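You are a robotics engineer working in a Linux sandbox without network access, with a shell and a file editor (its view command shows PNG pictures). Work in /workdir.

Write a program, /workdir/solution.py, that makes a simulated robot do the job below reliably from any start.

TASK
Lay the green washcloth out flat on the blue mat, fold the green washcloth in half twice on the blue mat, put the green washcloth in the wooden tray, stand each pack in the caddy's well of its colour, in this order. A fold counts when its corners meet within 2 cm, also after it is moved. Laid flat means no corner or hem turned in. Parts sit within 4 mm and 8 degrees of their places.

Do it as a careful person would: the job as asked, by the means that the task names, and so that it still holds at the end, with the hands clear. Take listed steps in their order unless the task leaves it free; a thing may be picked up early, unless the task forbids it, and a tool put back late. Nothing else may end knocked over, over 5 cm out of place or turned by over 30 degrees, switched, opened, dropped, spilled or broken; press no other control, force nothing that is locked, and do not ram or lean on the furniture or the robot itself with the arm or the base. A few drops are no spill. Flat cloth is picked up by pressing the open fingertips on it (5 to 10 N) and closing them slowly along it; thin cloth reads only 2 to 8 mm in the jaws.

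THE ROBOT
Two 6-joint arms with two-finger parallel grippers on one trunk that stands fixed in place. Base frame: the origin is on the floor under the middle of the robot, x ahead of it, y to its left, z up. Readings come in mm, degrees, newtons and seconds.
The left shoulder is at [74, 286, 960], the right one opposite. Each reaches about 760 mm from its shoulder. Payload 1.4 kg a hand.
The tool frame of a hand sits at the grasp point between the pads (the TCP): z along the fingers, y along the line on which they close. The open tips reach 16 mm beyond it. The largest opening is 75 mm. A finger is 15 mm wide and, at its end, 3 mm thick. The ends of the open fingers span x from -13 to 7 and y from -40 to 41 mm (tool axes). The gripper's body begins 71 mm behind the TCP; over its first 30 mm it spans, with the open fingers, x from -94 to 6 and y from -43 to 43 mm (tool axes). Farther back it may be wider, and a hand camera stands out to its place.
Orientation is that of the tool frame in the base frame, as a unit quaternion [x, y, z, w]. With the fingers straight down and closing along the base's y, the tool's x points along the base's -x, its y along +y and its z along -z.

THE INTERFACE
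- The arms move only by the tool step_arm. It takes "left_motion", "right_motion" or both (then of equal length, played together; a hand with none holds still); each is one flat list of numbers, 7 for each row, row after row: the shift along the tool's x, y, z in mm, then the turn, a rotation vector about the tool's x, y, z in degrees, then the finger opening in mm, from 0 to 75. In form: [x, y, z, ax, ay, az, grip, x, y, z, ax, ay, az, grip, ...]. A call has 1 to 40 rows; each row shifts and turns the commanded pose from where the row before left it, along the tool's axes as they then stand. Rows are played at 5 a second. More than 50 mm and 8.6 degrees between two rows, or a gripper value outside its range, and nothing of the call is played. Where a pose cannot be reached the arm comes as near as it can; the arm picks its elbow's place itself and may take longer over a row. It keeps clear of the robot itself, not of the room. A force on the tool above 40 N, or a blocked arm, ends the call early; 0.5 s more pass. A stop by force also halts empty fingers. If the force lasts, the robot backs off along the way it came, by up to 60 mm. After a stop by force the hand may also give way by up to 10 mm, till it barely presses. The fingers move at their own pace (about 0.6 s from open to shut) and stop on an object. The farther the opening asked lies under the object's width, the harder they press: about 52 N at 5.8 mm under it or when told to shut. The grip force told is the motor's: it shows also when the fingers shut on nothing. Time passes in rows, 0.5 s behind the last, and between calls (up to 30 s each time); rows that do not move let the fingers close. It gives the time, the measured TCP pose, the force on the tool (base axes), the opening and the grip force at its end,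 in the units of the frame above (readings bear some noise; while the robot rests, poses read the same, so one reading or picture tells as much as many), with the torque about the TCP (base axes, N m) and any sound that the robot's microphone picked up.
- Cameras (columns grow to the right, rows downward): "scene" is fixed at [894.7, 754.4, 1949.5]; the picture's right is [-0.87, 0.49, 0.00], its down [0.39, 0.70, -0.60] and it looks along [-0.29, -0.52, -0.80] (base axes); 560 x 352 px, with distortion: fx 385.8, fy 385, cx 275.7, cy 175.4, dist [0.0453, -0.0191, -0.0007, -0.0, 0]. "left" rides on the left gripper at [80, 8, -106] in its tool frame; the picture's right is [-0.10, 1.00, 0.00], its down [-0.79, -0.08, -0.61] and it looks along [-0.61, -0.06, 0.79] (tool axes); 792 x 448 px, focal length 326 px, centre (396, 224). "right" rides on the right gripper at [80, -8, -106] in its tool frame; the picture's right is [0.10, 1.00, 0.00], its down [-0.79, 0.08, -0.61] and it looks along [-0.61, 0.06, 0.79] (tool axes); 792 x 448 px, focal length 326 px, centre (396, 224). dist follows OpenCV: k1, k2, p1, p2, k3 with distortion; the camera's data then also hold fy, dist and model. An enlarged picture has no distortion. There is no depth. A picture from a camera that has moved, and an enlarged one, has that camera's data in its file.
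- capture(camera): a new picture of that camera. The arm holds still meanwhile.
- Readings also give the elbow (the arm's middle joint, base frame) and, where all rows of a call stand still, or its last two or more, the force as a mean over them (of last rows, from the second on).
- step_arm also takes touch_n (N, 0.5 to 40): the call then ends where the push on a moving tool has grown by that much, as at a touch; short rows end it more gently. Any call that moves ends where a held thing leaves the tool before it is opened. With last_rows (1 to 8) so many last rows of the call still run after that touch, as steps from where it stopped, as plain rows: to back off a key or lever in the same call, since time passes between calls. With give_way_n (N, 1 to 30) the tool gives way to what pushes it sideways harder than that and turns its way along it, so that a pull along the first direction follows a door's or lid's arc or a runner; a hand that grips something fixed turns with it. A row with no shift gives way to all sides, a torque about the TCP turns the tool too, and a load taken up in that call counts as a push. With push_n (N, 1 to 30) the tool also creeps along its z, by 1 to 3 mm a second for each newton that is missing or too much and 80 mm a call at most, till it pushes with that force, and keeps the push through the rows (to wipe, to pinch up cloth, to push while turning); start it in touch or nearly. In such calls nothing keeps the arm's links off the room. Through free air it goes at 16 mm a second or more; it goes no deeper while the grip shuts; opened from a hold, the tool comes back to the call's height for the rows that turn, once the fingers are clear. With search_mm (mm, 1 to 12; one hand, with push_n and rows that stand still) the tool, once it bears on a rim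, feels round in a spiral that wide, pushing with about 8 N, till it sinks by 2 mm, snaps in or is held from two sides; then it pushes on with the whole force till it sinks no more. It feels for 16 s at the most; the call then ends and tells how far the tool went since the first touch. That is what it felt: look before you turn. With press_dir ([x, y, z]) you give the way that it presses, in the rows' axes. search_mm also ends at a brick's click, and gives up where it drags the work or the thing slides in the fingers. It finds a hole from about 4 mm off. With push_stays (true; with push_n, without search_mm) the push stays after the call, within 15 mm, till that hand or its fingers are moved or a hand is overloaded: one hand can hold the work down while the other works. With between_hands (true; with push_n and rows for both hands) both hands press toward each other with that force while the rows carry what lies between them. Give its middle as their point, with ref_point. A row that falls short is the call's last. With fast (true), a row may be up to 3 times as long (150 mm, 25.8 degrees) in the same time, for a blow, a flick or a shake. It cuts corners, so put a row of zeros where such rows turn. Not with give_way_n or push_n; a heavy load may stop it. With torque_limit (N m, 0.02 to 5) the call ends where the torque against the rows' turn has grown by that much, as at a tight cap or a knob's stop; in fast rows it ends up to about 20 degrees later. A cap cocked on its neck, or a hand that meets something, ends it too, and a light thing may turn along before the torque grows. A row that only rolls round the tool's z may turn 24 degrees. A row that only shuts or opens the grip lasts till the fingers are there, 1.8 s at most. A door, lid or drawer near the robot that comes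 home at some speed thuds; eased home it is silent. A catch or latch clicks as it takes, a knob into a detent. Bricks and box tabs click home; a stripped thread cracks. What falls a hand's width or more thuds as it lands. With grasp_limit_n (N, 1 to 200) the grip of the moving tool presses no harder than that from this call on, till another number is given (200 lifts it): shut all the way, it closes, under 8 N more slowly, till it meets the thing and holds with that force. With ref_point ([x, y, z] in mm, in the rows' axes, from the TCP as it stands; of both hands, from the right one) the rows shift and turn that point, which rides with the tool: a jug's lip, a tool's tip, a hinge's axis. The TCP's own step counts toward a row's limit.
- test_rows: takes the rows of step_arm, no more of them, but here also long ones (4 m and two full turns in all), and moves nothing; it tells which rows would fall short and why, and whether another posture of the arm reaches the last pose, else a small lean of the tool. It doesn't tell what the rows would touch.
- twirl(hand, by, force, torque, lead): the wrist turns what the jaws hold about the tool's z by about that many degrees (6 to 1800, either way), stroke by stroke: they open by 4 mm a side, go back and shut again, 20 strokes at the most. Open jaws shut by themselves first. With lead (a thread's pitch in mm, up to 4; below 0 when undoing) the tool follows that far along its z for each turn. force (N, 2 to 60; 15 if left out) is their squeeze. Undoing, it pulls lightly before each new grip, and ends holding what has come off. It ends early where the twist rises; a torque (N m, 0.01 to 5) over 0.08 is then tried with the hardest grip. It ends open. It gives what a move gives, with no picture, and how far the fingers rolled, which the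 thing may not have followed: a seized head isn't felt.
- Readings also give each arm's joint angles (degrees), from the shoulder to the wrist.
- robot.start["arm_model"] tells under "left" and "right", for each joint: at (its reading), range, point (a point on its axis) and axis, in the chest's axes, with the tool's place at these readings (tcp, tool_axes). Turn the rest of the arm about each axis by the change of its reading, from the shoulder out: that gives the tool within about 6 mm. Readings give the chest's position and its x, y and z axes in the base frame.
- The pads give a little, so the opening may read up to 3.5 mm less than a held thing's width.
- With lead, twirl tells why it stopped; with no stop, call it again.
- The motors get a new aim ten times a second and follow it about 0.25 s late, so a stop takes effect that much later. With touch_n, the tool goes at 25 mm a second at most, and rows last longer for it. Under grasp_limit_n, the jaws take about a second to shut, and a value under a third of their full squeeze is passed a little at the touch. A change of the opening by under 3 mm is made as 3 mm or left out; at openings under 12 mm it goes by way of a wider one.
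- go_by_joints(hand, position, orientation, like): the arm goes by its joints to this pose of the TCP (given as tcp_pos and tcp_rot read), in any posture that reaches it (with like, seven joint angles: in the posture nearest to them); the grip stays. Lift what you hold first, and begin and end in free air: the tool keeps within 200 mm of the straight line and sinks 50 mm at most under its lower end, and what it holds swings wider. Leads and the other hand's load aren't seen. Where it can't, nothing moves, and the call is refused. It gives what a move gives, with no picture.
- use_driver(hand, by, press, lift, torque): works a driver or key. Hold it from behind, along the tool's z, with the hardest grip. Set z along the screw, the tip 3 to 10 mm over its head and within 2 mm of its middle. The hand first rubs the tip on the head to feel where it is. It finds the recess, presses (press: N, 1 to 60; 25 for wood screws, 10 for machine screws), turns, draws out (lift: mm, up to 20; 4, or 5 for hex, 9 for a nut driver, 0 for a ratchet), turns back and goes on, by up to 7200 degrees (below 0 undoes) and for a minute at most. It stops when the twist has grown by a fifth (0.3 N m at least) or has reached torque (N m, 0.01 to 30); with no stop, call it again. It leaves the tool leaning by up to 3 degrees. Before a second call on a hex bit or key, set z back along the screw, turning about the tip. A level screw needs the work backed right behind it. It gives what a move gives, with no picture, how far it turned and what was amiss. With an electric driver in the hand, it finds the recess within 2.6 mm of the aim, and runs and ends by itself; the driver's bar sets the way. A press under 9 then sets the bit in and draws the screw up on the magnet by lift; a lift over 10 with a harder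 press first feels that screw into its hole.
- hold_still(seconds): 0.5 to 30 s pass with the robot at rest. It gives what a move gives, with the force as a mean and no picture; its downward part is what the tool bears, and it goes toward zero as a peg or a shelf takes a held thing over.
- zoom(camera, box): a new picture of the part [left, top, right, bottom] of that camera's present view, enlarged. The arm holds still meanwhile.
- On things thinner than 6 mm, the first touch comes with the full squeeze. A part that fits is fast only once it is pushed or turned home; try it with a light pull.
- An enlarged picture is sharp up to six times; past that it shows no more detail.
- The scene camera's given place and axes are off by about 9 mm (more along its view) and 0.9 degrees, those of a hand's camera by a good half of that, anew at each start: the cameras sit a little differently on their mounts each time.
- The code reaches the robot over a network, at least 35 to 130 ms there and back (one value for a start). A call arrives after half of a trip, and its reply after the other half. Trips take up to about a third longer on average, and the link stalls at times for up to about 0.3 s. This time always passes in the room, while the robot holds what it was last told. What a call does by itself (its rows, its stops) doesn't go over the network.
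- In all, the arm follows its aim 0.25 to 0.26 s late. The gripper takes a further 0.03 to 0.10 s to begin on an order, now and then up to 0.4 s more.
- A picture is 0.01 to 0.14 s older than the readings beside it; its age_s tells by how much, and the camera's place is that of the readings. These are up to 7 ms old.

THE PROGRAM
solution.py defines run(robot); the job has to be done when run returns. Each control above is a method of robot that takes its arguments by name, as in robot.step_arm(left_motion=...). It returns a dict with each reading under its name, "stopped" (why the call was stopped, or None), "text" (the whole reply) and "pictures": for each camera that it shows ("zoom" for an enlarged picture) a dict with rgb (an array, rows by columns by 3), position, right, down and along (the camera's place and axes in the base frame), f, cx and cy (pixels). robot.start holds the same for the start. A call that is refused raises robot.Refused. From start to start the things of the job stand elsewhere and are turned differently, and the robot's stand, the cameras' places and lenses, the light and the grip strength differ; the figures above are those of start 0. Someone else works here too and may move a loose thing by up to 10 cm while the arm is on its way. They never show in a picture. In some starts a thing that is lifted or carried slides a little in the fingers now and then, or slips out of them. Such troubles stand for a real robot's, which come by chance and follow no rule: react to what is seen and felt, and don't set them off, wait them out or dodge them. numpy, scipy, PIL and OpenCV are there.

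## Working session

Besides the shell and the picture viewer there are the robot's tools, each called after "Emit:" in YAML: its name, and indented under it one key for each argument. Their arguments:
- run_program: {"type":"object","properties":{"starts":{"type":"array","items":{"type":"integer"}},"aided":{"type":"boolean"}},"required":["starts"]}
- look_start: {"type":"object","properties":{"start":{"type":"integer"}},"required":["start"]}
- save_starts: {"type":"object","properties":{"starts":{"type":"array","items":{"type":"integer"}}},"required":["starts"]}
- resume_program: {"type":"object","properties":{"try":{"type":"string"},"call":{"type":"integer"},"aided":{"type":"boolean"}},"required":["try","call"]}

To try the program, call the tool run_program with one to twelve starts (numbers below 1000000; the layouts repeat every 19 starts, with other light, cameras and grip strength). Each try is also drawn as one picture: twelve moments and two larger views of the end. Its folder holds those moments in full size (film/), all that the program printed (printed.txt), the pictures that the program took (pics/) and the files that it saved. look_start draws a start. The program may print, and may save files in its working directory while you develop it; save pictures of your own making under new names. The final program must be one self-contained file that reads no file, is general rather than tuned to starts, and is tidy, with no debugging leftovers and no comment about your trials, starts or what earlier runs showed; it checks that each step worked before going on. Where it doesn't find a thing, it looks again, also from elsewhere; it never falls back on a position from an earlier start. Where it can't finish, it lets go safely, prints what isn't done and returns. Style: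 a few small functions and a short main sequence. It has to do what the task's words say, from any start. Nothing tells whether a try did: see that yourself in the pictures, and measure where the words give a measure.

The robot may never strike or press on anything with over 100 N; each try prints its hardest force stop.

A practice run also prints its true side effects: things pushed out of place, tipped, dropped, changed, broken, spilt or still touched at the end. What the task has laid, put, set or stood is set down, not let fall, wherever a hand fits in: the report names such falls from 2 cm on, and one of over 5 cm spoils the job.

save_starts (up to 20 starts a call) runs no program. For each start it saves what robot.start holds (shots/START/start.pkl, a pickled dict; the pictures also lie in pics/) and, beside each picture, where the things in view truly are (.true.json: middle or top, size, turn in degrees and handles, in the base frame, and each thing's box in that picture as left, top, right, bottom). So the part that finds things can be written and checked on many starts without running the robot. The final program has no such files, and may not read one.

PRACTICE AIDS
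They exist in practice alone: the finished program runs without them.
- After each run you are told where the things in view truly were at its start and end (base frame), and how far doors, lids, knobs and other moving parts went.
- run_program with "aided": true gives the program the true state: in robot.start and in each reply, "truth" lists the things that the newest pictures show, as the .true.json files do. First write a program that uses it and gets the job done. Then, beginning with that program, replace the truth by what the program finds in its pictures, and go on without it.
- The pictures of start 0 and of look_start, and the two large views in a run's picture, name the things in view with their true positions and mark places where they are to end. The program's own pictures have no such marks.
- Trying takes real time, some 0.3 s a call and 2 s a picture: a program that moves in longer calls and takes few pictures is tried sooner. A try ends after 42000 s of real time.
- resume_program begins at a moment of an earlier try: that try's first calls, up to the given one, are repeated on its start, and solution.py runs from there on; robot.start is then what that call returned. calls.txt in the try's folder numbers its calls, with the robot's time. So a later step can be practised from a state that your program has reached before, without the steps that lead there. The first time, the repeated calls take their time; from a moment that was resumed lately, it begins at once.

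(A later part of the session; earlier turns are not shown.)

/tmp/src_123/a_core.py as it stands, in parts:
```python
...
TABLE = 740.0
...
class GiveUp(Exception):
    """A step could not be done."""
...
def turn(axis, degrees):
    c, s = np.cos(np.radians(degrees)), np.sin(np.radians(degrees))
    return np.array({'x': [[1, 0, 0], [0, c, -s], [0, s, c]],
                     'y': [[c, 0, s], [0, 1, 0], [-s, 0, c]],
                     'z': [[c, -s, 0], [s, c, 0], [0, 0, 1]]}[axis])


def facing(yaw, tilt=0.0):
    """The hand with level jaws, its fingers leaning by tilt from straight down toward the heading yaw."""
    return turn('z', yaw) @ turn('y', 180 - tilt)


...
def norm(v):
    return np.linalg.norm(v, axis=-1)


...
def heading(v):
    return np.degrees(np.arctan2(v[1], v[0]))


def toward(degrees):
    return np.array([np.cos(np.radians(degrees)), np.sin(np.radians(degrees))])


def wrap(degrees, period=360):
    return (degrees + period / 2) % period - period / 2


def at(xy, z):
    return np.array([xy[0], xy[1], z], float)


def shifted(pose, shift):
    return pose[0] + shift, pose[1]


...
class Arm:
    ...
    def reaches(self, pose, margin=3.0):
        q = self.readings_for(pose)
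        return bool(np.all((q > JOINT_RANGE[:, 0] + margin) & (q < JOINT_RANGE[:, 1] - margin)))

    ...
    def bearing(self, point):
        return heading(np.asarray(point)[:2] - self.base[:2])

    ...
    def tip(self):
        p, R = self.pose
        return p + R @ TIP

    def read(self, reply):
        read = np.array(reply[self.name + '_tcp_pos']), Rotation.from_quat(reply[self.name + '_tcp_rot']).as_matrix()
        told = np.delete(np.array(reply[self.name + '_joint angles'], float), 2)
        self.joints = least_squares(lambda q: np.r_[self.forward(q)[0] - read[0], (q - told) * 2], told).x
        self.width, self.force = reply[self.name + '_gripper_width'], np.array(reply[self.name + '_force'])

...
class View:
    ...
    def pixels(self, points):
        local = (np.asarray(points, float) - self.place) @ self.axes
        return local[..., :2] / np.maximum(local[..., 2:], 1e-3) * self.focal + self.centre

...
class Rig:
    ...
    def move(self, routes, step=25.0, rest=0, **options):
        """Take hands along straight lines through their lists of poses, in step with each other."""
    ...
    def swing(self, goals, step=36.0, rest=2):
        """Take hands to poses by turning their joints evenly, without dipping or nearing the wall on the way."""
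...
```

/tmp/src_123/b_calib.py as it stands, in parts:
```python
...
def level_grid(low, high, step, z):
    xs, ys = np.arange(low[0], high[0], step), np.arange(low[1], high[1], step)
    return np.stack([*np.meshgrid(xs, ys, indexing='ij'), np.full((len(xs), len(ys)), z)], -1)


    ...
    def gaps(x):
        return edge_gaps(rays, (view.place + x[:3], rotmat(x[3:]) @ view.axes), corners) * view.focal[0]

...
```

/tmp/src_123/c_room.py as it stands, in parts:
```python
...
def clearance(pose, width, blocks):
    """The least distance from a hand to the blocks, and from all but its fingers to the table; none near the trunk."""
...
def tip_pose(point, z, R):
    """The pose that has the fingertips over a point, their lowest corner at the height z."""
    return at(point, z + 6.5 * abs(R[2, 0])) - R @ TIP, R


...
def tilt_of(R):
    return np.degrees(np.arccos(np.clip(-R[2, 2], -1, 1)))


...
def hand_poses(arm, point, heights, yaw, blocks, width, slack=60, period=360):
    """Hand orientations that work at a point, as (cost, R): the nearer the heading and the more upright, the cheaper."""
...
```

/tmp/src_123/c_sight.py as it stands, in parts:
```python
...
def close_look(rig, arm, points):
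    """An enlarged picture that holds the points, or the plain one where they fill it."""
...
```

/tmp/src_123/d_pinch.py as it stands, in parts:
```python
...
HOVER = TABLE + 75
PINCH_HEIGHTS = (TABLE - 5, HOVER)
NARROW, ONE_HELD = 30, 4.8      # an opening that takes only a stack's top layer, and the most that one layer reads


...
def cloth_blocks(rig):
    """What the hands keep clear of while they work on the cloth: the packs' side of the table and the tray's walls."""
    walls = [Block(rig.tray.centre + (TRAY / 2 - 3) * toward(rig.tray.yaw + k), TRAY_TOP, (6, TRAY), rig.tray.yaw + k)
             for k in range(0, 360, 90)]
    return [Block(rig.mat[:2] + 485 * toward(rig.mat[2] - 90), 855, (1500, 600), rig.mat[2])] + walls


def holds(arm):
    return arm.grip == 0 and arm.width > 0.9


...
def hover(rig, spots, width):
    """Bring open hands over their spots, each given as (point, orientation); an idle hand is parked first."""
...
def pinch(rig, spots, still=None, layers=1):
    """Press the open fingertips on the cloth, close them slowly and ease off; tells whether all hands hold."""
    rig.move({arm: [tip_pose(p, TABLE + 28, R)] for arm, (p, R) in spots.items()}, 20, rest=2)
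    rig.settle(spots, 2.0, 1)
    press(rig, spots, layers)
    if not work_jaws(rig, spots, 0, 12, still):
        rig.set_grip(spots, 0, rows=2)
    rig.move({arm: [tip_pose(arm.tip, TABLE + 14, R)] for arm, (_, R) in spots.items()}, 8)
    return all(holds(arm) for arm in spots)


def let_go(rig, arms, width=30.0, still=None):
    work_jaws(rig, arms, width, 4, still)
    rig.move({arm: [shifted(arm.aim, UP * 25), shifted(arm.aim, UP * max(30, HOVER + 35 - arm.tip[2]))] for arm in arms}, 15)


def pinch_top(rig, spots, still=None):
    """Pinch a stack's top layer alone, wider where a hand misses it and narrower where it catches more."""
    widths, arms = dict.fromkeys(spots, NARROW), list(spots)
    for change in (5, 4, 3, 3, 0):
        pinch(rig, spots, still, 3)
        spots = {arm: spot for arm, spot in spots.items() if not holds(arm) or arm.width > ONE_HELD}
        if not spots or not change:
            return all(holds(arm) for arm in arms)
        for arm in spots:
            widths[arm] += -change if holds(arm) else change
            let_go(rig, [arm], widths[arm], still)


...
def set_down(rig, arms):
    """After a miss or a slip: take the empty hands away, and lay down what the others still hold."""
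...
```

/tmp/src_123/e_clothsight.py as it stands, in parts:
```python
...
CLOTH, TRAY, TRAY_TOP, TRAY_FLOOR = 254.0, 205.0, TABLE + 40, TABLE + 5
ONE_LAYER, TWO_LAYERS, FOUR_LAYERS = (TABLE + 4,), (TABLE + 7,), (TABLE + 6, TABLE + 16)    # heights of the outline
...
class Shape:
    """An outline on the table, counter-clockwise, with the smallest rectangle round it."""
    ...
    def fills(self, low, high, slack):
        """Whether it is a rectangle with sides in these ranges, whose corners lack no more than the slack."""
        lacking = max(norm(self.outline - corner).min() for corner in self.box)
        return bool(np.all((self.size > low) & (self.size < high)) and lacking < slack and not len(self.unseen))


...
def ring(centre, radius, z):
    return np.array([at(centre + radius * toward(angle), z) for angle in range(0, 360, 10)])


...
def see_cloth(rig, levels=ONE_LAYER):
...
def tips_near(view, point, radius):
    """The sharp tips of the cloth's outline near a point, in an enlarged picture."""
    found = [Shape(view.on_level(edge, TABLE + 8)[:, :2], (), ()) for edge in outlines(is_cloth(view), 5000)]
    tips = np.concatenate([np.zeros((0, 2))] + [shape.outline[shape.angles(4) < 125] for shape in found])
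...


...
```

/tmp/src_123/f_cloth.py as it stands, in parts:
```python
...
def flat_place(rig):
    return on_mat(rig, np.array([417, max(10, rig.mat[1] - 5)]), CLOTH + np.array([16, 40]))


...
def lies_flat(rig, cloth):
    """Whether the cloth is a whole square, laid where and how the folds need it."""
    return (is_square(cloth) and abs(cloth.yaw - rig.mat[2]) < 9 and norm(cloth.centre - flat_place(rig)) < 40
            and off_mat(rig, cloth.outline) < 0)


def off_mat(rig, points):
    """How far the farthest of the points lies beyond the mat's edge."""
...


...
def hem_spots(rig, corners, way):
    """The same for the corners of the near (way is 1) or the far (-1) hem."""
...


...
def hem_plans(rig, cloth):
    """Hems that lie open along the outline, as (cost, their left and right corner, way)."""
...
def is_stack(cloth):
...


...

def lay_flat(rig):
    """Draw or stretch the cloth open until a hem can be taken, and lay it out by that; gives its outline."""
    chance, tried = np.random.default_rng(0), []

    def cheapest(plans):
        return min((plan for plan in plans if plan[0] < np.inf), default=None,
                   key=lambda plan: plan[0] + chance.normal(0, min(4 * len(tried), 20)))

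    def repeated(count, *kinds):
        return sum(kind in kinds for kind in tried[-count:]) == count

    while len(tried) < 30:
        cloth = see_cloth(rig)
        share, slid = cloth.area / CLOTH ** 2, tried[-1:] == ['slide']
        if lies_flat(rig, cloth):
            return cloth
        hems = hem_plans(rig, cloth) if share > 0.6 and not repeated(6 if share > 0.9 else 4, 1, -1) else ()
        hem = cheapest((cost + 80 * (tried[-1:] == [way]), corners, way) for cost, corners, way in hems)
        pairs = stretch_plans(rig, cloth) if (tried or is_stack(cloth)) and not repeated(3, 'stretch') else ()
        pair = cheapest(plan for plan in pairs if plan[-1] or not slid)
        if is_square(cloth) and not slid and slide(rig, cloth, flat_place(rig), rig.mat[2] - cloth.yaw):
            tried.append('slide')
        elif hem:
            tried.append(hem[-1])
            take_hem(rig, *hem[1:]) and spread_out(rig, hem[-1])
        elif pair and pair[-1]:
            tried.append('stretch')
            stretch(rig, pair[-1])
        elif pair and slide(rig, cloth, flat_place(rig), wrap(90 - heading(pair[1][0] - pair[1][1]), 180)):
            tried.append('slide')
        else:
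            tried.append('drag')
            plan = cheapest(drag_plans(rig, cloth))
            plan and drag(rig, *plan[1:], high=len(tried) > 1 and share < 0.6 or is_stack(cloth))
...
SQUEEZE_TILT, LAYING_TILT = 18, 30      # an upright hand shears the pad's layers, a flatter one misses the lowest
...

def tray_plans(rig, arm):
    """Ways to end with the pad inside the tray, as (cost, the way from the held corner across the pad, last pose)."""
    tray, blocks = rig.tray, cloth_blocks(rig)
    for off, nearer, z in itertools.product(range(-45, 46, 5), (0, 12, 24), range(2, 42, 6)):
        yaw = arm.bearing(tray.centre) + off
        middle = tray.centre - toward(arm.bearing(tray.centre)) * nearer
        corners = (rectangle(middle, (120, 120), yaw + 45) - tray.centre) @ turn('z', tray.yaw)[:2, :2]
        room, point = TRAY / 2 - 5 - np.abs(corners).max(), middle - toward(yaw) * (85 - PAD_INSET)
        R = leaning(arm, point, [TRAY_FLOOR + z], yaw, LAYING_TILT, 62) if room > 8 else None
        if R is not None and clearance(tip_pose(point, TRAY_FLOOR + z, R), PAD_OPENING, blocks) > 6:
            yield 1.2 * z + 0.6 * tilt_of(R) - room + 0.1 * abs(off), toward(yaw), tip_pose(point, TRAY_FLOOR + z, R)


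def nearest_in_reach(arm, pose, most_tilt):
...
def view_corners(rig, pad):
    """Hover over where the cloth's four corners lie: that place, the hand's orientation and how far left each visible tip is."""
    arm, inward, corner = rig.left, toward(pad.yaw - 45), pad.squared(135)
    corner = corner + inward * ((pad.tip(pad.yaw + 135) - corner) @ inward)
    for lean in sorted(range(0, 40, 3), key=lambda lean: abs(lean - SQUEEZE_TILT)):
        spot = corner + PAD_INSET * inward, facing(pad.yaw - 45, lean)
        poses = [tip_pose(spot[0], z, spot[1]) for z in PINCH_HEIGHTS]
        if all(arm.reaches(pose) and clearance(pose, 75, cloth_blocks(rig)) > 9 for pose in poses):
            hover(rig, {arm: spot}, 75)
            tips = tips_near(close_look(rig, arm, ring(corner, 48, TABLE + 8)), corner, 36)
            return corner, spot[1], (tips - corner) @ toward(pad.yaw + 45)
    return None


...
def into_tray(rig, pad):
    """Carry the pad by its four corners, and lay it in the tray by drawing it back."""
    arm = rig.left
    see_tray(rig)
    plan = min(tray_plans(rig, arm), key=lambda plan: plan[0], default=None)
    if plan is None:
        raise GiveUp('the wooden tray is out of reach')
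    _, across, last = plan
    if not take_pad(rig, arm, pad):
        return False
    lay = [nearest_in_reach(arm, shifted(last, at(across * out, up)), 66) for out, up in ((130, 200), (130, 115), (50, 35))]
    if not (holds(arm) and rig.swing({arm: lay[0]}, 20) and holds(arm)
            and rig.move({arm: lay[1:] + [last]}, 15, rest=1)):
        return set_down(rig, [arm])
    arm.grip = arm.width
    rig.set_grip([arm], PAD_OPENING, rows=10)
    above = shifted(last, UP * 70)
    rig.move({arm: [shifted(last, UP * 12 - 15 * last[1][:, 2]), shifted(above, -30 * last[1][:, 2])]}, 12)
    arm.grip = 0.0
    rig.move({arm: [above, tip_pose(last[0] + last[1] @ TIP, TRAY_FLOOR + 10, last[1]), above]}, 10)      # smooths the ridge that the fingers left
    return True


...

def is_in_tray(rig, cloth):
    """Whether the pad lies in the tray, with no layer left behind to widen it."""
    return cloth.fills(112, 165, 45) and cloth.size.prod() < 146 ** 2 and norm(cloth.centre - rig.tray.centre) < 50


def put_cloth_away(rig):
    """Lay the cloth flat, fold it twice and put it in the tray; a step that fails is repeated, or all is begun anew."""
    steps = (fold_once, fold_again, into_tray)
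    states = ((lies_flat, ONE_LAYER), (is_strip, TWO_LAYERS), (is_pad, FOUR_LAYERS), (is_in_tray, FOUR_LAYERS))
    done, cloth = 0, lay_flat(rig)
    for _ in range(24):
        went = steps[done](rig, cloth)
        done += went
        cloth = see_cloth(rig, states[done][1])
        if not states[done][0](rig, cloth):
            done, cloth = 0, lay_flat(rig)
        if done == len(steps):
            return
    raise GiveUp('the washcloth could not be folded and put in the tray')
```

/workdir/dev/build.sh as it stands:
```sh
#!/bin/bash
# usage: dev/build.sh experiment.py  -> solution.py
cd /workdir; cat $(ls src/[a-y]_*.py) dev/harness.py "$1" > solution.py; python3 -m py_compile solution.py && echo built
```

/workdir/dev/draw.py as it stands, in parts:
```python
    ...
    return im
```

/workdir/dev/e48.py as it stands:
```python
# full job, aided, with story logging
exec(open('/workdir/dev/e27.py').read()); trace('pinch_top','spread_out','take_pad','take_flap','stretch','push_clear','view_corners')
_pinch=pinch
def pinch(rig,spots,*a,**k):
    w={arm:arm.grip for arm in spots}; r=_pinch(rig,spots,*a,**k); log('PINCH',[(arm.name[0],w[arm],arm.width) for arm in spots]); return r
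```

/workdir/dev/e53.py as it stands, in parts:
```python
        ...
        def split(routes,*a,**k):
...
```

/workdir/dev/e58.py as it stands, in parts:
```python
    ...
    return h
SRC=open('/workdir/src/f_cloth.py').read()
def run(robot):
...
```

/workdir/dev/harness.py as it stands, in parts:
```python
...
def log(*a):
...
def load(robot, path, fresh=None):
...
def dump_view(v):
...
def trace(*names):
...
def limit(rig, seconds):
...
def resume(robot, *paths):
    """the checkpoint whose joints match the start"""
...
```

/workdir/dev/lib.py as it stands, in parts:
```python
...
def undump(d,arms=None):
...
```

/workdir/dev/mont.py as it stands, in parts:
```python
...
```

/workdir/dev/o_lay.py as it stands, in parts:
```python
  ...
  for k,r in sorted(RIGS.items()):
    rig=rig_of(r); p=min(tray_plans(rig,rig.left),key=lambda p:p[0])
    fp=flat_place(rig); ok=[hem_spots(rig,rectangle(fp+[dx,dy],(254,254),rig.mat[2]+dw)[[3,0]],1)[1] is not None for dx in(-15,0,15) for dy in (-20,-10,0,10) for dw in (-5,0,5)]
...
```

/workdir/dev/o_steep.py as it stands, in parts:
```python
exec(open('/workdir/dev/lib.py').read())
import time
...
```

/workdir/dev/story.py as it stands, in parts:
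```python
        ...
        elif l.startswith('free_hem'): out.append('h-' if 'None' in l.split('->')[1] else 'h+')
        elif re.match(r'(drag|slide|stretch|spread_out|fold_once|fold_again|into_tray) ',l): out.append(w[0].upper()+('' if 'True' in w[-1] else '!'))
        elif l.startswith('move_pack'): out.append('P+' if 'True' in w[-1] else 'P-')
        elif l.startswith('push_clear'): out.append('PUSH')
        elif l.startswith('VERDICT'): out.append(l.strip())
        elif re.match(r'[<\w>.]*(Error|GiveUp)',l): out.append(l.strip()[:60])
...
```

View /tmp/a.png

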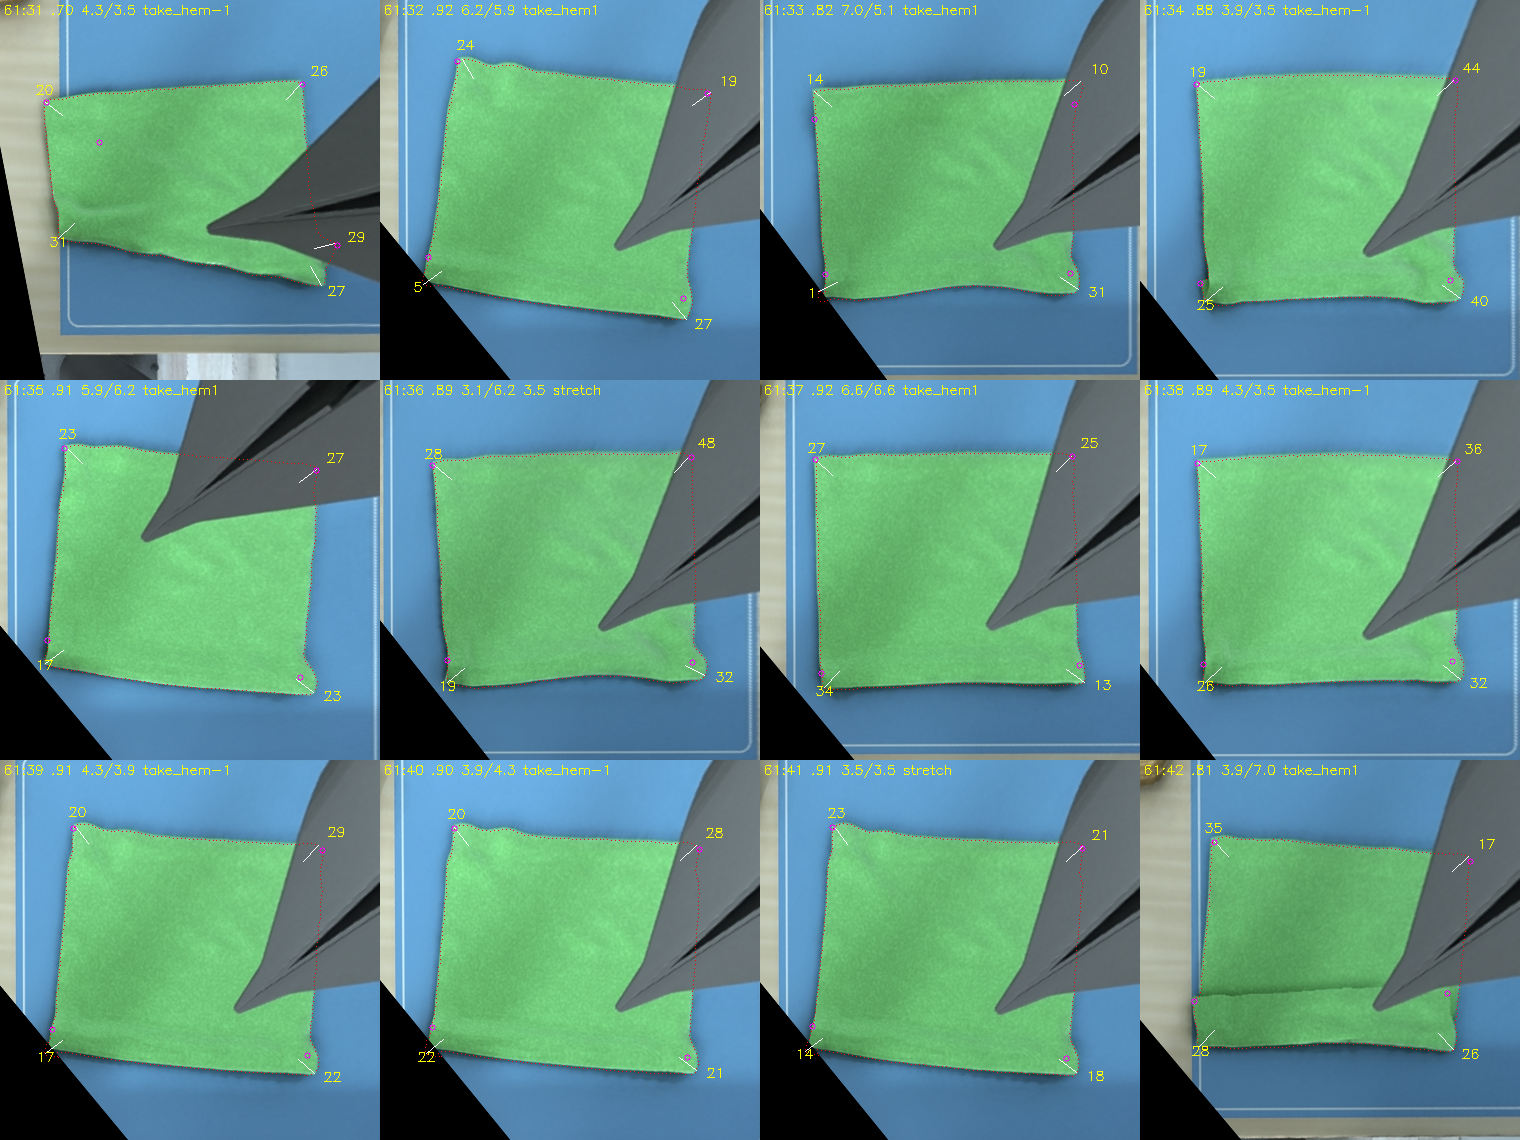

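```bash
cd /workdir && python3 - <<'E'
import re
def sub(path,a,b):
    s=open(path).read(); assert s.count(a)==1,(path,a,s.count(a)); open(path,'w').write(s.replace(a,b))
d,f='src/d_pinch.py','src/f_cloth.py'
sub(d,"485 * toward","492 * toward")
sub(d,"tip_pose(arm.tip, TABLE + 14, R)] for arm","tip_pose(arm.tip, max(TABLE + 14, arm.tip[2]), R)] for arm")
sub(d,"""NARROW, ONE_HELD = 30, 4.8      # an opening that takes only a stack's top layer, and the most that one layer reads
""","""NARROW, ONE_HELD = 30, 4.8      # an opening that takes only a stack's top layer, and the most that one layer reads
""")
sub(d,'''def pinch_top(rig, spots, still=None):
    """Pinch a stack's top layer alone, wider where a hand misses it and narrower where it catches more."""
    widths, arms = dict.fromkeys(spots, NARROW), list(spots)
    for change in (5, 4, 3, 3, 0):
        pinch(rig, spots, still, 3)
        spots = {arm: spot for arm, spot in spots.items() if not holds(arm) or arm.width > ONE_HELD}
        if not spots or not change:
            return all(holds(arm) for arm in arms)
        for arm in spots:
            widths[arm] += -change if holds(arm) else change
            let_go(rig, [arm], widths[arm], still)
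''','''def pinch_top(rig, spots, least=0.9, most=4.45):
    """Pinch a stack's upper layers alone: again and wider where a hand holds too little, narrower where too much."""
    widths, arms = {arm: arm.grip for arm in spots}, list(spots)
    for change in (5, 4, 3, 3, 0):
        pinch(rig, spots, layers=3)
        spots = {arm: spot for arm, spot in spots.items() if not least < arm.width < most}
        if not spots or not change:
            return all(holds(arm) for arm in arms)
        for arm in spots:
            widths[arm] += -change if arm.width > least else change
            let_go(rig, [arm], widths[arm])
''')
sub(f,"max(10, rig.mat[1] - 5)","max(15, rig.mat[1] + 10)")
sub(f,"and off_mat(rig, cloth.outline) < 0)","and off_mat(rig, cloth.outline) < 0 and hem_spots(rig, cloth.tips()[[3, 0]], 1)[0] < np.inf)")
sub(f,'''def lay_flat(rig):
''','''def in_tray(rig, cloth):
    return norm(cloth.centre - rig.tray.centre) < 50


def diagonal(rig, pad):
    """The heading across a pad, from where the cloth's four corners lie."""
    laid = heading(tray_plan(rig)[0]) if in_tray(rig, pad) else pad.yaw - 45
    return laid + wrap(pad.yaw + 45 - laid, 90)


def unfold(rig, pad):
    """Hang a pad up by its upper half, and draw it over the mat to lie as a strip that is open toward the robot."""
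    arm, across = rig.left, diagonal(rig, pad)
    point, goal = pad.tip(across + 180) + 36 * toward(across), flat_place(rig) + [-100, 110]
    poses = hand_poses(arm, point, (TABLE + 18, HOVER), across, cloth_blocks(rig), 42, 45)
    if not poses:
        return False
    R = poses[0][1]
    hover(rig, {arm: (point, R)}, 42)
    lay = [tip_pose(goal + out * toward(-64), TABLE + up, facing(-50, LAYING_TILT))
           for out, up in ((260, 290), (235, 225), (130, 120), (50, 42), (0, 14))]
    if not (pinch_top(rig, {arm: (point, R)}, ONE_HELD, 8) and rig.move({arm: [tip_pose(point, TABLE + 60, R)]}, 10)
            and rig.swing({arm: nearest_in_reach(arm, tip_pose(point + 40 * toward(across), TABLE + 290, R), 66)}, 20, 0)
            and rig.swing({arm: lay[0]}, 25, 5) and holds(arm) and rig.move({arm: lay[1:]}, 22, rest=1)):
        return set_down(rig, [arm]) or True
    let_go(rig, [arm], 42)
    return True


def lay_flat(rig):
''')
sub(f,'''        hems = hem_plans(rig, cloth) if share > 0.6 and not repeated(6 if share > 0.9 else 4, 1, -1) else ()
''','''        stuck = repeated(7, 1, -1, 'stretch', 'slide')
        hems = hem_plans(rig, cloth) if share > 0.6 and not stuck and not repeated(5 if share > 0.9 else 4, 1, -1) else ()
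''')
sub(f,"if (tried or is_stack(cloth)) and not repeated(3, 'stretch') else ()","if (tried or is_stack(cloth)) and not stuck and not repeated(3, 'stretch') else ()")
sub(f,'''            tried.append('slide')
        elif hem:
''','''            tried.append('slide')
        elif (in_tray(rig, cloth) or share < 0.4 and is_stack(cloth)) and not repeated(2, 'unfold') and unfold(rig, cloth):
            tried.append('unfold')
        elif hem:
''')
sub(f,'''def tray_plans(rig, arm):
    """Ways to end with the pad inside the tray, as (cost, the way from the held corner across the pad, last pose)."""
    tray, blocks = rig.tray, cloth_blocks(rig)
''','''def tray_plan(rig):
    """The best way to end with the pad inside the tray, as (the way from the held corner across the pad, last pose)."""
    arm, tray, blocks, plans = rig.left, rig.tray, cloth_blocks(rig), []
''')
sub(f,'''            yield 1.2 * z + 0.6 * tilt_of(R) - room + 0.1 * abs(off), toward(yaw), tip_pose(point, TRAY_FLOOR + z, R)
''','''            plans.append((1.2 * z + 0.6 * tilt_of(R) - room + 0.1 * abs(off), toward(yaw), tip_pose(point, TRAY_FLOOR + z, R)))
    if not plans:
        raise GiveUp('the wooden tray is out of reach')
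    return min(plans, key=lambda plan: plan[0])[1:]
''')
sub(f,'''    plan = min(tray_plans(rig, arm), key=lambda plan: plan[0], default=None)
    if plan is None:
        raise GiveUp('the wooden tray is out of reach')
    _, across, last = plan
''','''    across, last = tray_plan(rig)
''')
sub(f,"clearance(pose, 75, cloth_blocks(rig)) > 9 for pose in poses):","clearance(shifted(pose, [-12, 0, 0]), 75, cloth_blocks(rig)) > 9 for pose in poses):")
sub(f,'''def is_in_tray(rig, cloth):
    """Whether the pad lies in the tray, with no layer left behind to widen it."""
    return cloth.fills(112, 165, 45) and cloth.size.prod() < 146 ** 2 and norm(cloth.centre - rig.tray.centre) < 50
''','''def corner_gap(rig, pad):
    """How far apart the tips of the cloth's corners lie, seen from as nearly above as the hand can get."""
    arm, across = rig.left, diagonal(rig, pad)
    corner = pad.tip(across + 180)
    R = turn('z', arm.bearing(corner) - 90) @ turn('x', 40) @ facing(0, -10)
    poses = [(at(corner - back * toward(arm.bearing(corner)), TABLE + 215) - R @ arm.mount[0], R) for back in range(0, 200, 10)]
    arm.grip = 0.0
    rig.swing({arm: next((pose for pose in poses if arm.reaches(pose, 5)), poses[-1])})
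    tips = tips_near(close_look(rig, arm, ring(corner, 55, TABLE + 12)), corner, 38) @ toward(across + 90)
    return max(tips, default=0) - min(tips, default=0)


def is_put_away(rig, cloth):
    """Whether the pad lies in the tray, with no layer left behind to widen it and its corners still together."""
    return in_tray(rig, cloth) and cloth.fills(112, 165, 45) and cloth.size.prod() < 146 ** 2 and corner_gap(rig, cloth) < 17
''')
sub(f,"(is_in_tray, FOUR_LAYERS)","(is_put_away, FOUR_LAYERS)")
sub(f,"for _ in range(24):","for _ in range(36):")
E
cat dev/e27.py; grep -n "tray_plans\|is_in_tray" dev/*.py | cut -c1-80
```

```text
watch_cloth(); trace('take_hem','free_corner','drag','slide','pinch','realign','free_hem','fold_once','fold_again','into_tray','set_down','watch_well')
exec(open('/workdir/dev/e15.py').read().split('def run(robot)')[0].replace("trace('grasp_pack','into_well','next_move')","trace('move_pack')").replace("; pickle.dump(DUMP,open('held.pkl','wb'))","; DUMP.clear()").replace('stocks>8','stocks>14'))
def staged(name):
    f=globals()[name]; n=[0]
    def g(rig,*a,**k):
        n[0]+=1; save(rig,'%s%d'%(name,n[0]),args=[x.__dict__ for x in a]); r=f(rig,*a,**k); layers(rig,name,getattr(a[0],'yaw',0) if a else 0); return r
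    globals()[name]=g
for n in ('lay_flat','fold_once','fold_again','into_tray'): staged(n)
def verdict(rig):
    T=rig.robot.truth; c=T['white hair wash caddy']; C=np.array(T['green washcloth']['own_corners'])[:,:2]
    offs=[(n[0],int(norm(np.array(T[m]['centre'][:2])-c['centre'][:2]-turn('z',c['yaw']+90)[:2,:2]@WELLS[n])),T[m].get('tilt')) for n,m in NAMES.items() if m in T]
    log('VERDICT spread %.0f'%max(norm(a-b) for a in C for b in C),*['%s%d/%s'%o for o in offs])
def run(robot):
    rig=start(robot); limit(rig,4200)
    try:
        views=calibrate(rig); find_wall(rig,views); T=rig.robot.truth
        rig.off=rig.mat[:2]-np.array(T['blue mat']['top'][:2]); see_tray(rig,views); log('MAT',rig.mat,'TRAY',_brief(rig.tray),T['wooden tray']['centre'][:2]+rig.off,T['wooden tray']['yaw'])
        put_cloth_away(rig); save(rig,'packs'); stand_packs(rig); stand_down(rig); verdict(rig); print('done')
    except Exception as e:
        log(traceback.format_exc()); print('EXC',e)
dev/e29.py:5:    inner=tray_plans; P=[]
dev/e29.py:7:    globals()['tray_plans']=plans
dev/e32.py:12:    _,across,last=min(tray_plans(rig,arm),key=lambda plan:plan[0])
dev/e34.py:10:    _,across,last=min(tray_plans(rig,arm),key=lambda plan:plan[0])
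dev/e40.py:18:_pad,_tray=is_pad,is_in_tray
dev/e40.py:23:def is_in_tray(rig,c):
dev/e55.py:2:exec(open('/workdir/dev/e48.py').read()); trace('is_pad','is_smooth
dev/e58.py:18:    code=SRC[SRC.index('def tray_plans'):SRC.index('def is_strip')
dev/o_lay.py:7:    rig=rig_of(r); p=min(tray_plans(rig,rig.left),key=lambda p:p[
dev/o_steep.py:12:    rig=rig_of(r); p=min(tray_plans(rig,rig.left),key=lambda p
dev/o_tray.py:4:    cost,across,last=min(tray_plans(rig,arm),key=lambda p:p[0]);
dev/o_unf.py:8:    across=heading(min(tray_plans(rig,arm),key=lambda p:p[0])[1])
dev/o_vis.py:10:        across=heading(min(tray_plans(rig,rig.left),key=lambda p
```

```bash
cd /workdir && cat > dev/e55.py <<'E'
# full job, aided, story logging, pad verdicts
exec(open('/workdir/dev/e48.py').read()); trace('is_pad','is_smooth','is_put_away','unfold')
_gap,GAPS=corner_gap,[]
def corner_gap(rig,pad):
    global close_look
    inner,V=close_look,[]
    def look(*a): V.append(inner(*a)); return V[-1]
    close_look=look
    try: r=_gap(rig,pad)
    finally: close_look=inner
    t=rig.robot.truth.get('green washcloth'); C=np.array(t['own_corners'],float)+at(rig.off,0) if t else None
    GAPS.append(dict(view=dump_view(V[0]),C=C,across=diagonal(rig,pad),pad=pad.__dict__,gap=r)); pickle.dump(GAPS,open('gaps.pkl','wb'))
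    log('GAP %.1f'%r); return r
E
cat > dev/e60.py <<'E'
# from the pad in the tray: corner check, then lay flat again
exec(open('/workdir/dev/e55.py').read())
def run(robot):
    rig,_=resume(robot,'120*/ck_again.pkl'); limit(rig,1200)
    try:
        corner_gap(rig,see_cloth(rig,FOUR_LAYERS)); lay_flat(rig); print('done')
    except Exception as e:
        log(traceback.format_exc()); print('EXC',e)
E
sed -i "s/(drag|slide|stretch|/(drag|unfold|slide|stretch|/; s/elif l.startswith('VERDICT')/elif l.startswith(('VERDICT','GAP'))/" dev/story.py
sed -i 's/p=min(tray_plans(rig,rig.left),key=lambda p:p\[0\])/p=(0,*tray_plan(rig))/' dev/o_lay.py; python3 dev/o_lay.py | awk '{print $1,$NF}' | tr '\n' ';'
dev/build.sh dev/e60.py && python3 dev/undef.py; grep -H 'CHECKPOINT again' runs/120*/log.txt
```

```text
0 1.00;1 1.00;2 1.00;3 0.92;4 0.92;5 1.00;6 1.00;7 1.00;8 1.00;9 1.00;10 1.00;11 1.00;12 1.00;13 1.00;14 1.00;15 1.00;16 1.00;17 1.00;18 1.00;built
undefined: set()
unused: []
runs/120_start52/log.txt:CHECKPOINT again 223
runs/120_start54/log.txt:CHECKPOINT again 183
runs/120_start55/log.txt:CHECKPOINT again 194
runs/120_start56/log.txt:CHECKPOINT again 518
runs/120_start59/log.txt:CHECKPOINT again 173
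runs/120_start60/log.txt:CHECKPOINT again 179
runs/120_start61/log.txt:CHECKPOINT again 635
runs/120_start62/log.txt:CHECKPOINT again 168
```

Emit:
resume_program:
  try: "120_start55"
  call: 194
  aided: true

```text
start 55: the program ran to its end; ended at 774 s after 209 calls; force stops 0; side effects: none; picture: runs/124_start55/film.png
truly, at the start (base frame, mm): green washcloth middle [439.0, 270.0, 754.0], its own corners [[523.0, 257.0, 750.0], [484.0, 188.0, 744.0], [343.0, 147.0, 743.0], [364.0, 400.0, 743.0]], 54% lying open; blue mat top [528.0, -100.0, 741.0], turned -90.0 degrees; towel basket top [761.0, 214.0, 745.0], turned -120.0 degrees; baby shampoo bottle middle [407.0, -476.0, 795.0], turned 48.0 degrees; hair rinse bottle middle [475.0, -429.0, 790.0], turned -8.0 degrees; curl spray can middle [423.0, -338.0, 792.0], turned 132.0 degrees; hair butter jar middle [352.0, -406.0, 767.0], turned -1.0 degrees; scalp oil bottle middle [318.0, -312.0, 775.0], turned 162.0 degrees; hair foam bottle middle [349.0, -549.0, 782.0], turned -160.0 degrees; white hair wash caddy middle [588.0, -410.0, 755.0], turned -90.0 degrees
truly, at the end (base frame, mm): green washcloth middle [468.0, -72.0, 744.0], its own corners [[350.0, 59.0, 744.0], [338.0, -199.0, 746.0], [592.0, -194.0, 745.0], [599.0, 51.0, 748.0]], 98% lying open; blue mat top [528.0, -100.0, 741.0], turned -90.0 degrees; towel basket top [761.0, 214.0, 745.0], turned -120.0 degrees; baby shampoo bottle middle [407.0, -476.0, 795.0], turned 48.0 degrees; hair rinse bottle middle [475.0, -429.0, 790.0], turned -8.0 degrees; curl spray can middle [423.0, -338.0, 792.0], turned 132.0 degrees; hair butter jar middle [352.0, -406.0, 767.0], turned -1.0 degrees; scalp oil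 bottle middle [318.0, -312.0, 775.0], turned 162.0 degrees; hair foam bottle middle [349.0, -549.0, 782.0], turned -160.0 degrees; white hair wash caddy middle [588.0, -410.0, 755.0], turned -90.0 degrees
done
```

Emit:
resume_program:
  try: "120_start54"
  call: 183
  aided: true

```text
start 54: the program ran to its end; ended at 892 s after 252 calls; force stops 0; side effects: wash towel is still touched; picture: runs/125_start54/film.png
truly, at the start (base frame, mm): green washcloth middle [380.0, 353.0, 755.0], its own corners [[462.0, 366.0, 768.0], [461.0, 292.0, 743.0], [399.0, 230.0, 744.0], [268.0, 425.0, 744.0]], 46% lying open; blue mat top [478.0, 0.0, 741.0], turned -90.0 degrees; towel basket top [656.0, 335.0, 745.0], turned -91.0 degrees; baby shampoo bottle middle [414.0, -330.0, 795.0], turned 126.0 degrees; hair rinse bottle middle [488.0, -473.0, 790.0], turned -93.0 degrees; curl spray can middle [316.0, -247.0, 792.0], turned 177.0 degrees; hair butter jar middle [385.0, -432.0, 767.0], turned 98.0 degrees; scalp oil bottle middle [385.0, -230.0, 775.0], turned -68.0 degrees; hair foam bottle middle [333.0, -312.0, 782.0], turned 85.0 degrees; white hair wash caddy middle [538.0, -310.0, 755.0], turned -90.0 degrees
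truly, at the end (base frame, mm): green washcloth middle [605.0, -12.0, 869.0], its own corners [[630.0, -71.0, 985.0], [642.0, -162.0, 830.0], [599.0, 60.0, 744.0], [578.0, 116.0, 963.0]], 21% lying open; towel basket top [656.0, 335.0, 745.0], turned -91.0 degrees; baby shampoo bottle middle [414.0, -330.0, 795.0], turned 126.0 degrees; curl spray can middle [316.0, -247.0, 792.0], turned 177.0 degrees; hair butter jar middle [385.0, -432.0, 767.0], turned 98.0 degrees; scalp oil bottle middle [385.0, -230.0, 775.0], turned -68.0 degrees; hair foam bottle middle [333.0, -312.0, 782.0], turned 85.0 degrees; white hair wash caddy middle [538.0, -310.0, 755.0], turned -90.0 degrees; wooden tray middle [656.0, 335.0, 760.0], turned -91.0 degrees
EXC time limit
```

```bash
cd /workdir; python3 dev/story.py '124*' '125*'; ls runs/124*/t_* runs/125*/t_* | wc -l; python3 dev/seq.py /tmp/a.png 5 0.8 124_55:2-11 125_54:2-11; cat > dev/o_gap.py <<'E'
exec(open('/workdir/dev/lib.py').read())
ims=[]
for f in sorted(f for p in sys.argv[1:] for f in glob.glob('runs/'+p+'/gaps.pkl')):
  for g in pickle.load(open(f,'rb')):
    v=undump(g['view']); pad=Shape.__new__(Shape); pad.__dict__.update(g['pad']); c=pad.tip(g['across']+180); C=g['C']
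    grid=level_grid(np.array([-45.,-50]),np.array([45.,50]),0.3,0)[::-1,::-1]@turn('z',g['across']).T+at(c,TABLE+8); px=v.pixels(grid).astype(np.float32)
    im=cv2.remap(v.rgb[...,::-1].copy(),px[...,0],px[...,1],cv2.INTER_LINEAR); P=lambda p:tuple(int(x) for x in ((np.array([45,50])-(p[:2]-c)@turn('z',g['across'])[:2,:2])/0.3)[::-1])
    T=tips_near(v,c,38)
    for p in T: cv2.circle(im,P(p),2,(0,0,255),-1)
    lat=T@toward(g['across']+90); sp=max(norm(a-b) for a in C[:,:2] for b in C[:,:2]) if C is not None else 0
    if C is not None:
        for k,p in enumerate(C[np.argsort(C[:,2])]): cv2.putText(im,str(k+1),P(p),0,.4,(255,0,255),1)
    cv2.putText(im,'%s sp%.0f gap %.1f'%(f[5:].split('/')[0].replace('start',''),sp,np.ptp(lat) if len(lat) else 0),(3,15),0,.5,(0,255,255),1); ims.append(im)
n=min(5,len(ims)); ims+=[ims[0]*0]*(-len(ims)%n); cv2.imwrite('/tmp/b.png',np.vstack([np.hstack(ims[i:i+n]) for i in range(0,len(ims),n)]))
E
python3 dev/o_gap.py '124*' '125*'
```

```text
124_start55 1:.29 sp28 GAP 30.1 2:.34 sp28 (l42>6.8) UNFOLD 3:.42 (l30>1.9 r30>1.1) STRETCH! 4:.27 (l50>4.2) DRAG 5:.71 SLIDE 6:.71 (l30>0.0 r30>0.0) (l35>2.7 r35>0.0) (r39>3.4) SPREAD_OUT STRETCH 7:.58 (l30>2.7 r30>2.3) SPREAD_OUT STRETCH 8:.57 (l30>2.7 r30>3.8) SPREAD_OUT STRETCH 9:.79 (l48>3.4 r48>4.2) SPREAD_OUT 10:1.02
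125_start54 1:.26 sp24 GAP 29.7 2:.29 sp24 (l42>7.8) UNFOLD 3:.36 (l30>3.4 r30>2.5) STRETCH! 4:.38 (l30>3.7 r30>3.1) STRETCH! 5:.38 SLIDE 6:.37 (l50>8.4) DRAG 7:.37 (l50>4.0) DRAG 8:.65 SLIDE 9:.61 (l30>4.0 r30>3.7) SPREAD_OUT STRETCH 10:.56 (l30>2.8 r30>4.0) SPREAD_OUT STRETCH 11:.60 (l30>4.0 r30>3.4) SPREAD_OUT STRETCH 12:.83 (l48>2.5 r48>5.6) RuntimeError: time limit
22Traceback (most recent call last):
  File "/workdir/dev/seq.py", line 11, in <module>
    for k in range(lo,hi+1): fs.append(d+'/t_%02d.png'%k); ls.append('%s:%d %s'%(r[-2:],k,acts[k][-30:]))
                                                                                          ~~~~^^^
KeyError: 11
```

View /tmp/a.png

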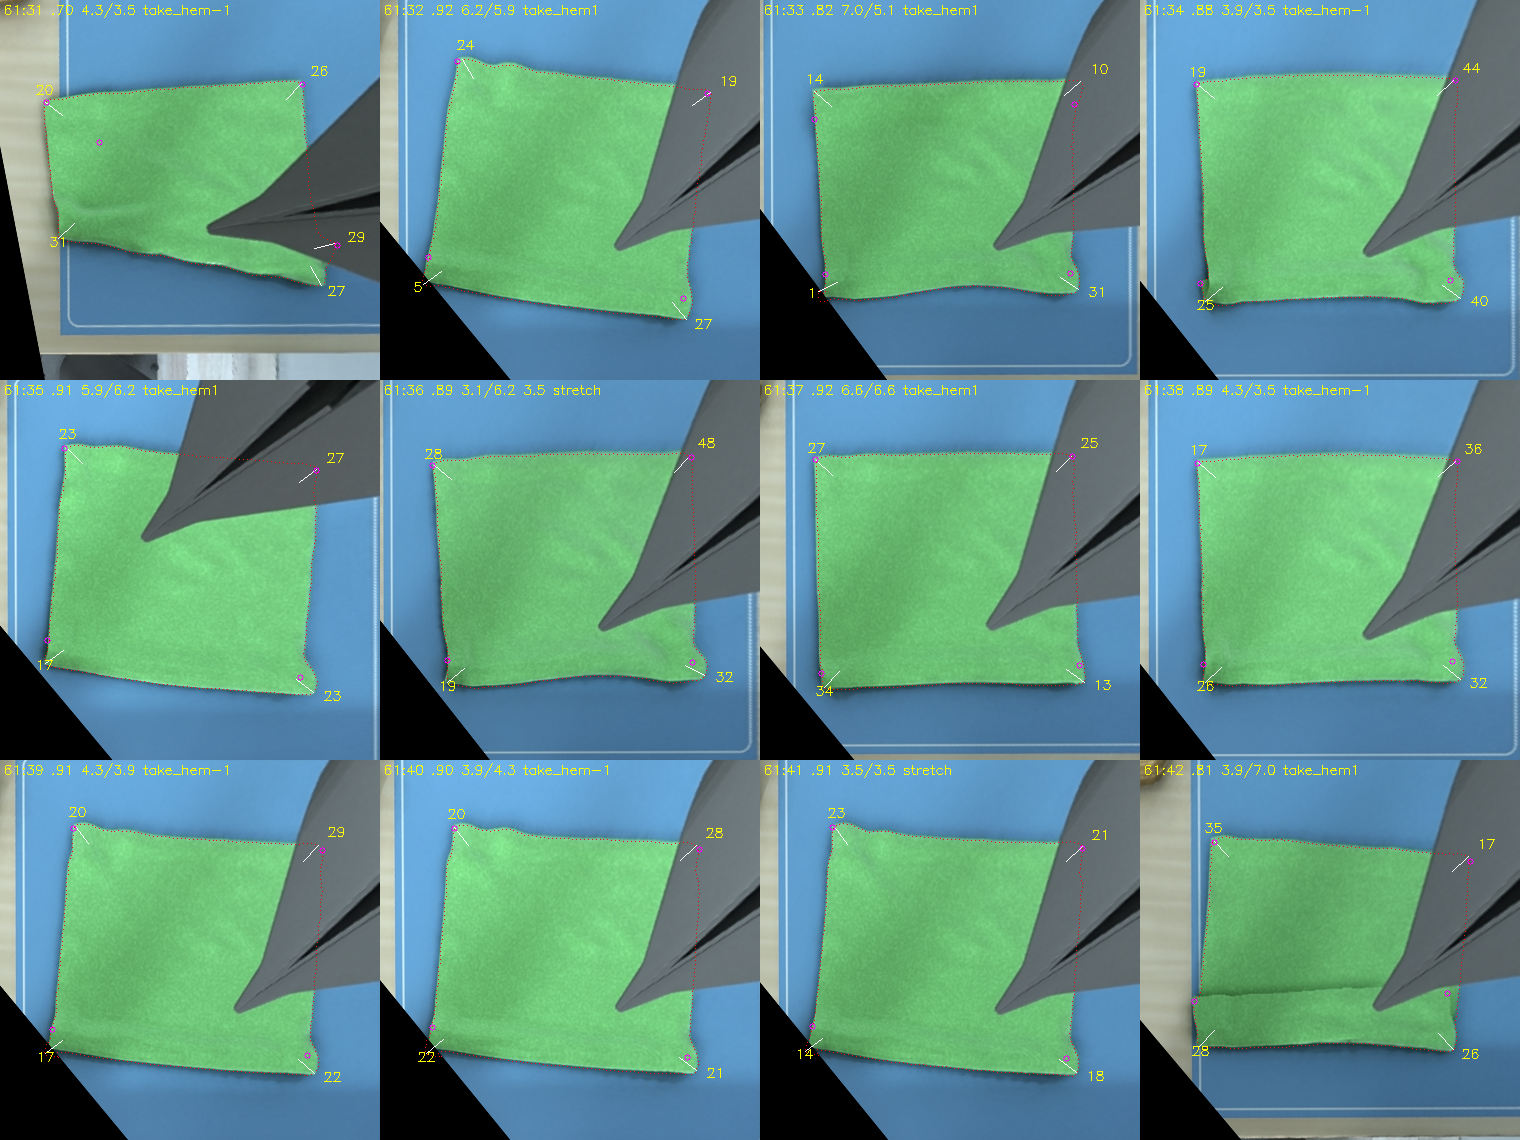

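View /tmp/b.png

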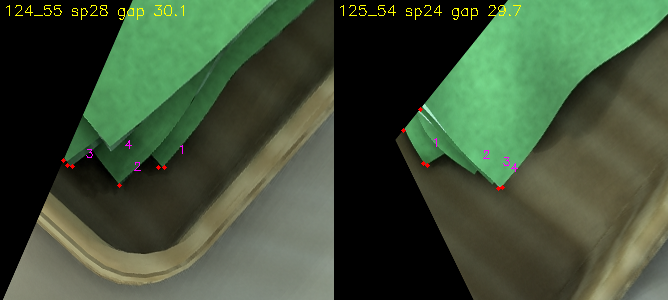

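```bash
cd /workdir && python3 dev/seq.py /tmp/a.png 5 0.8 124_55:3-7 125_54:3-7
```

```text
(no output)
```

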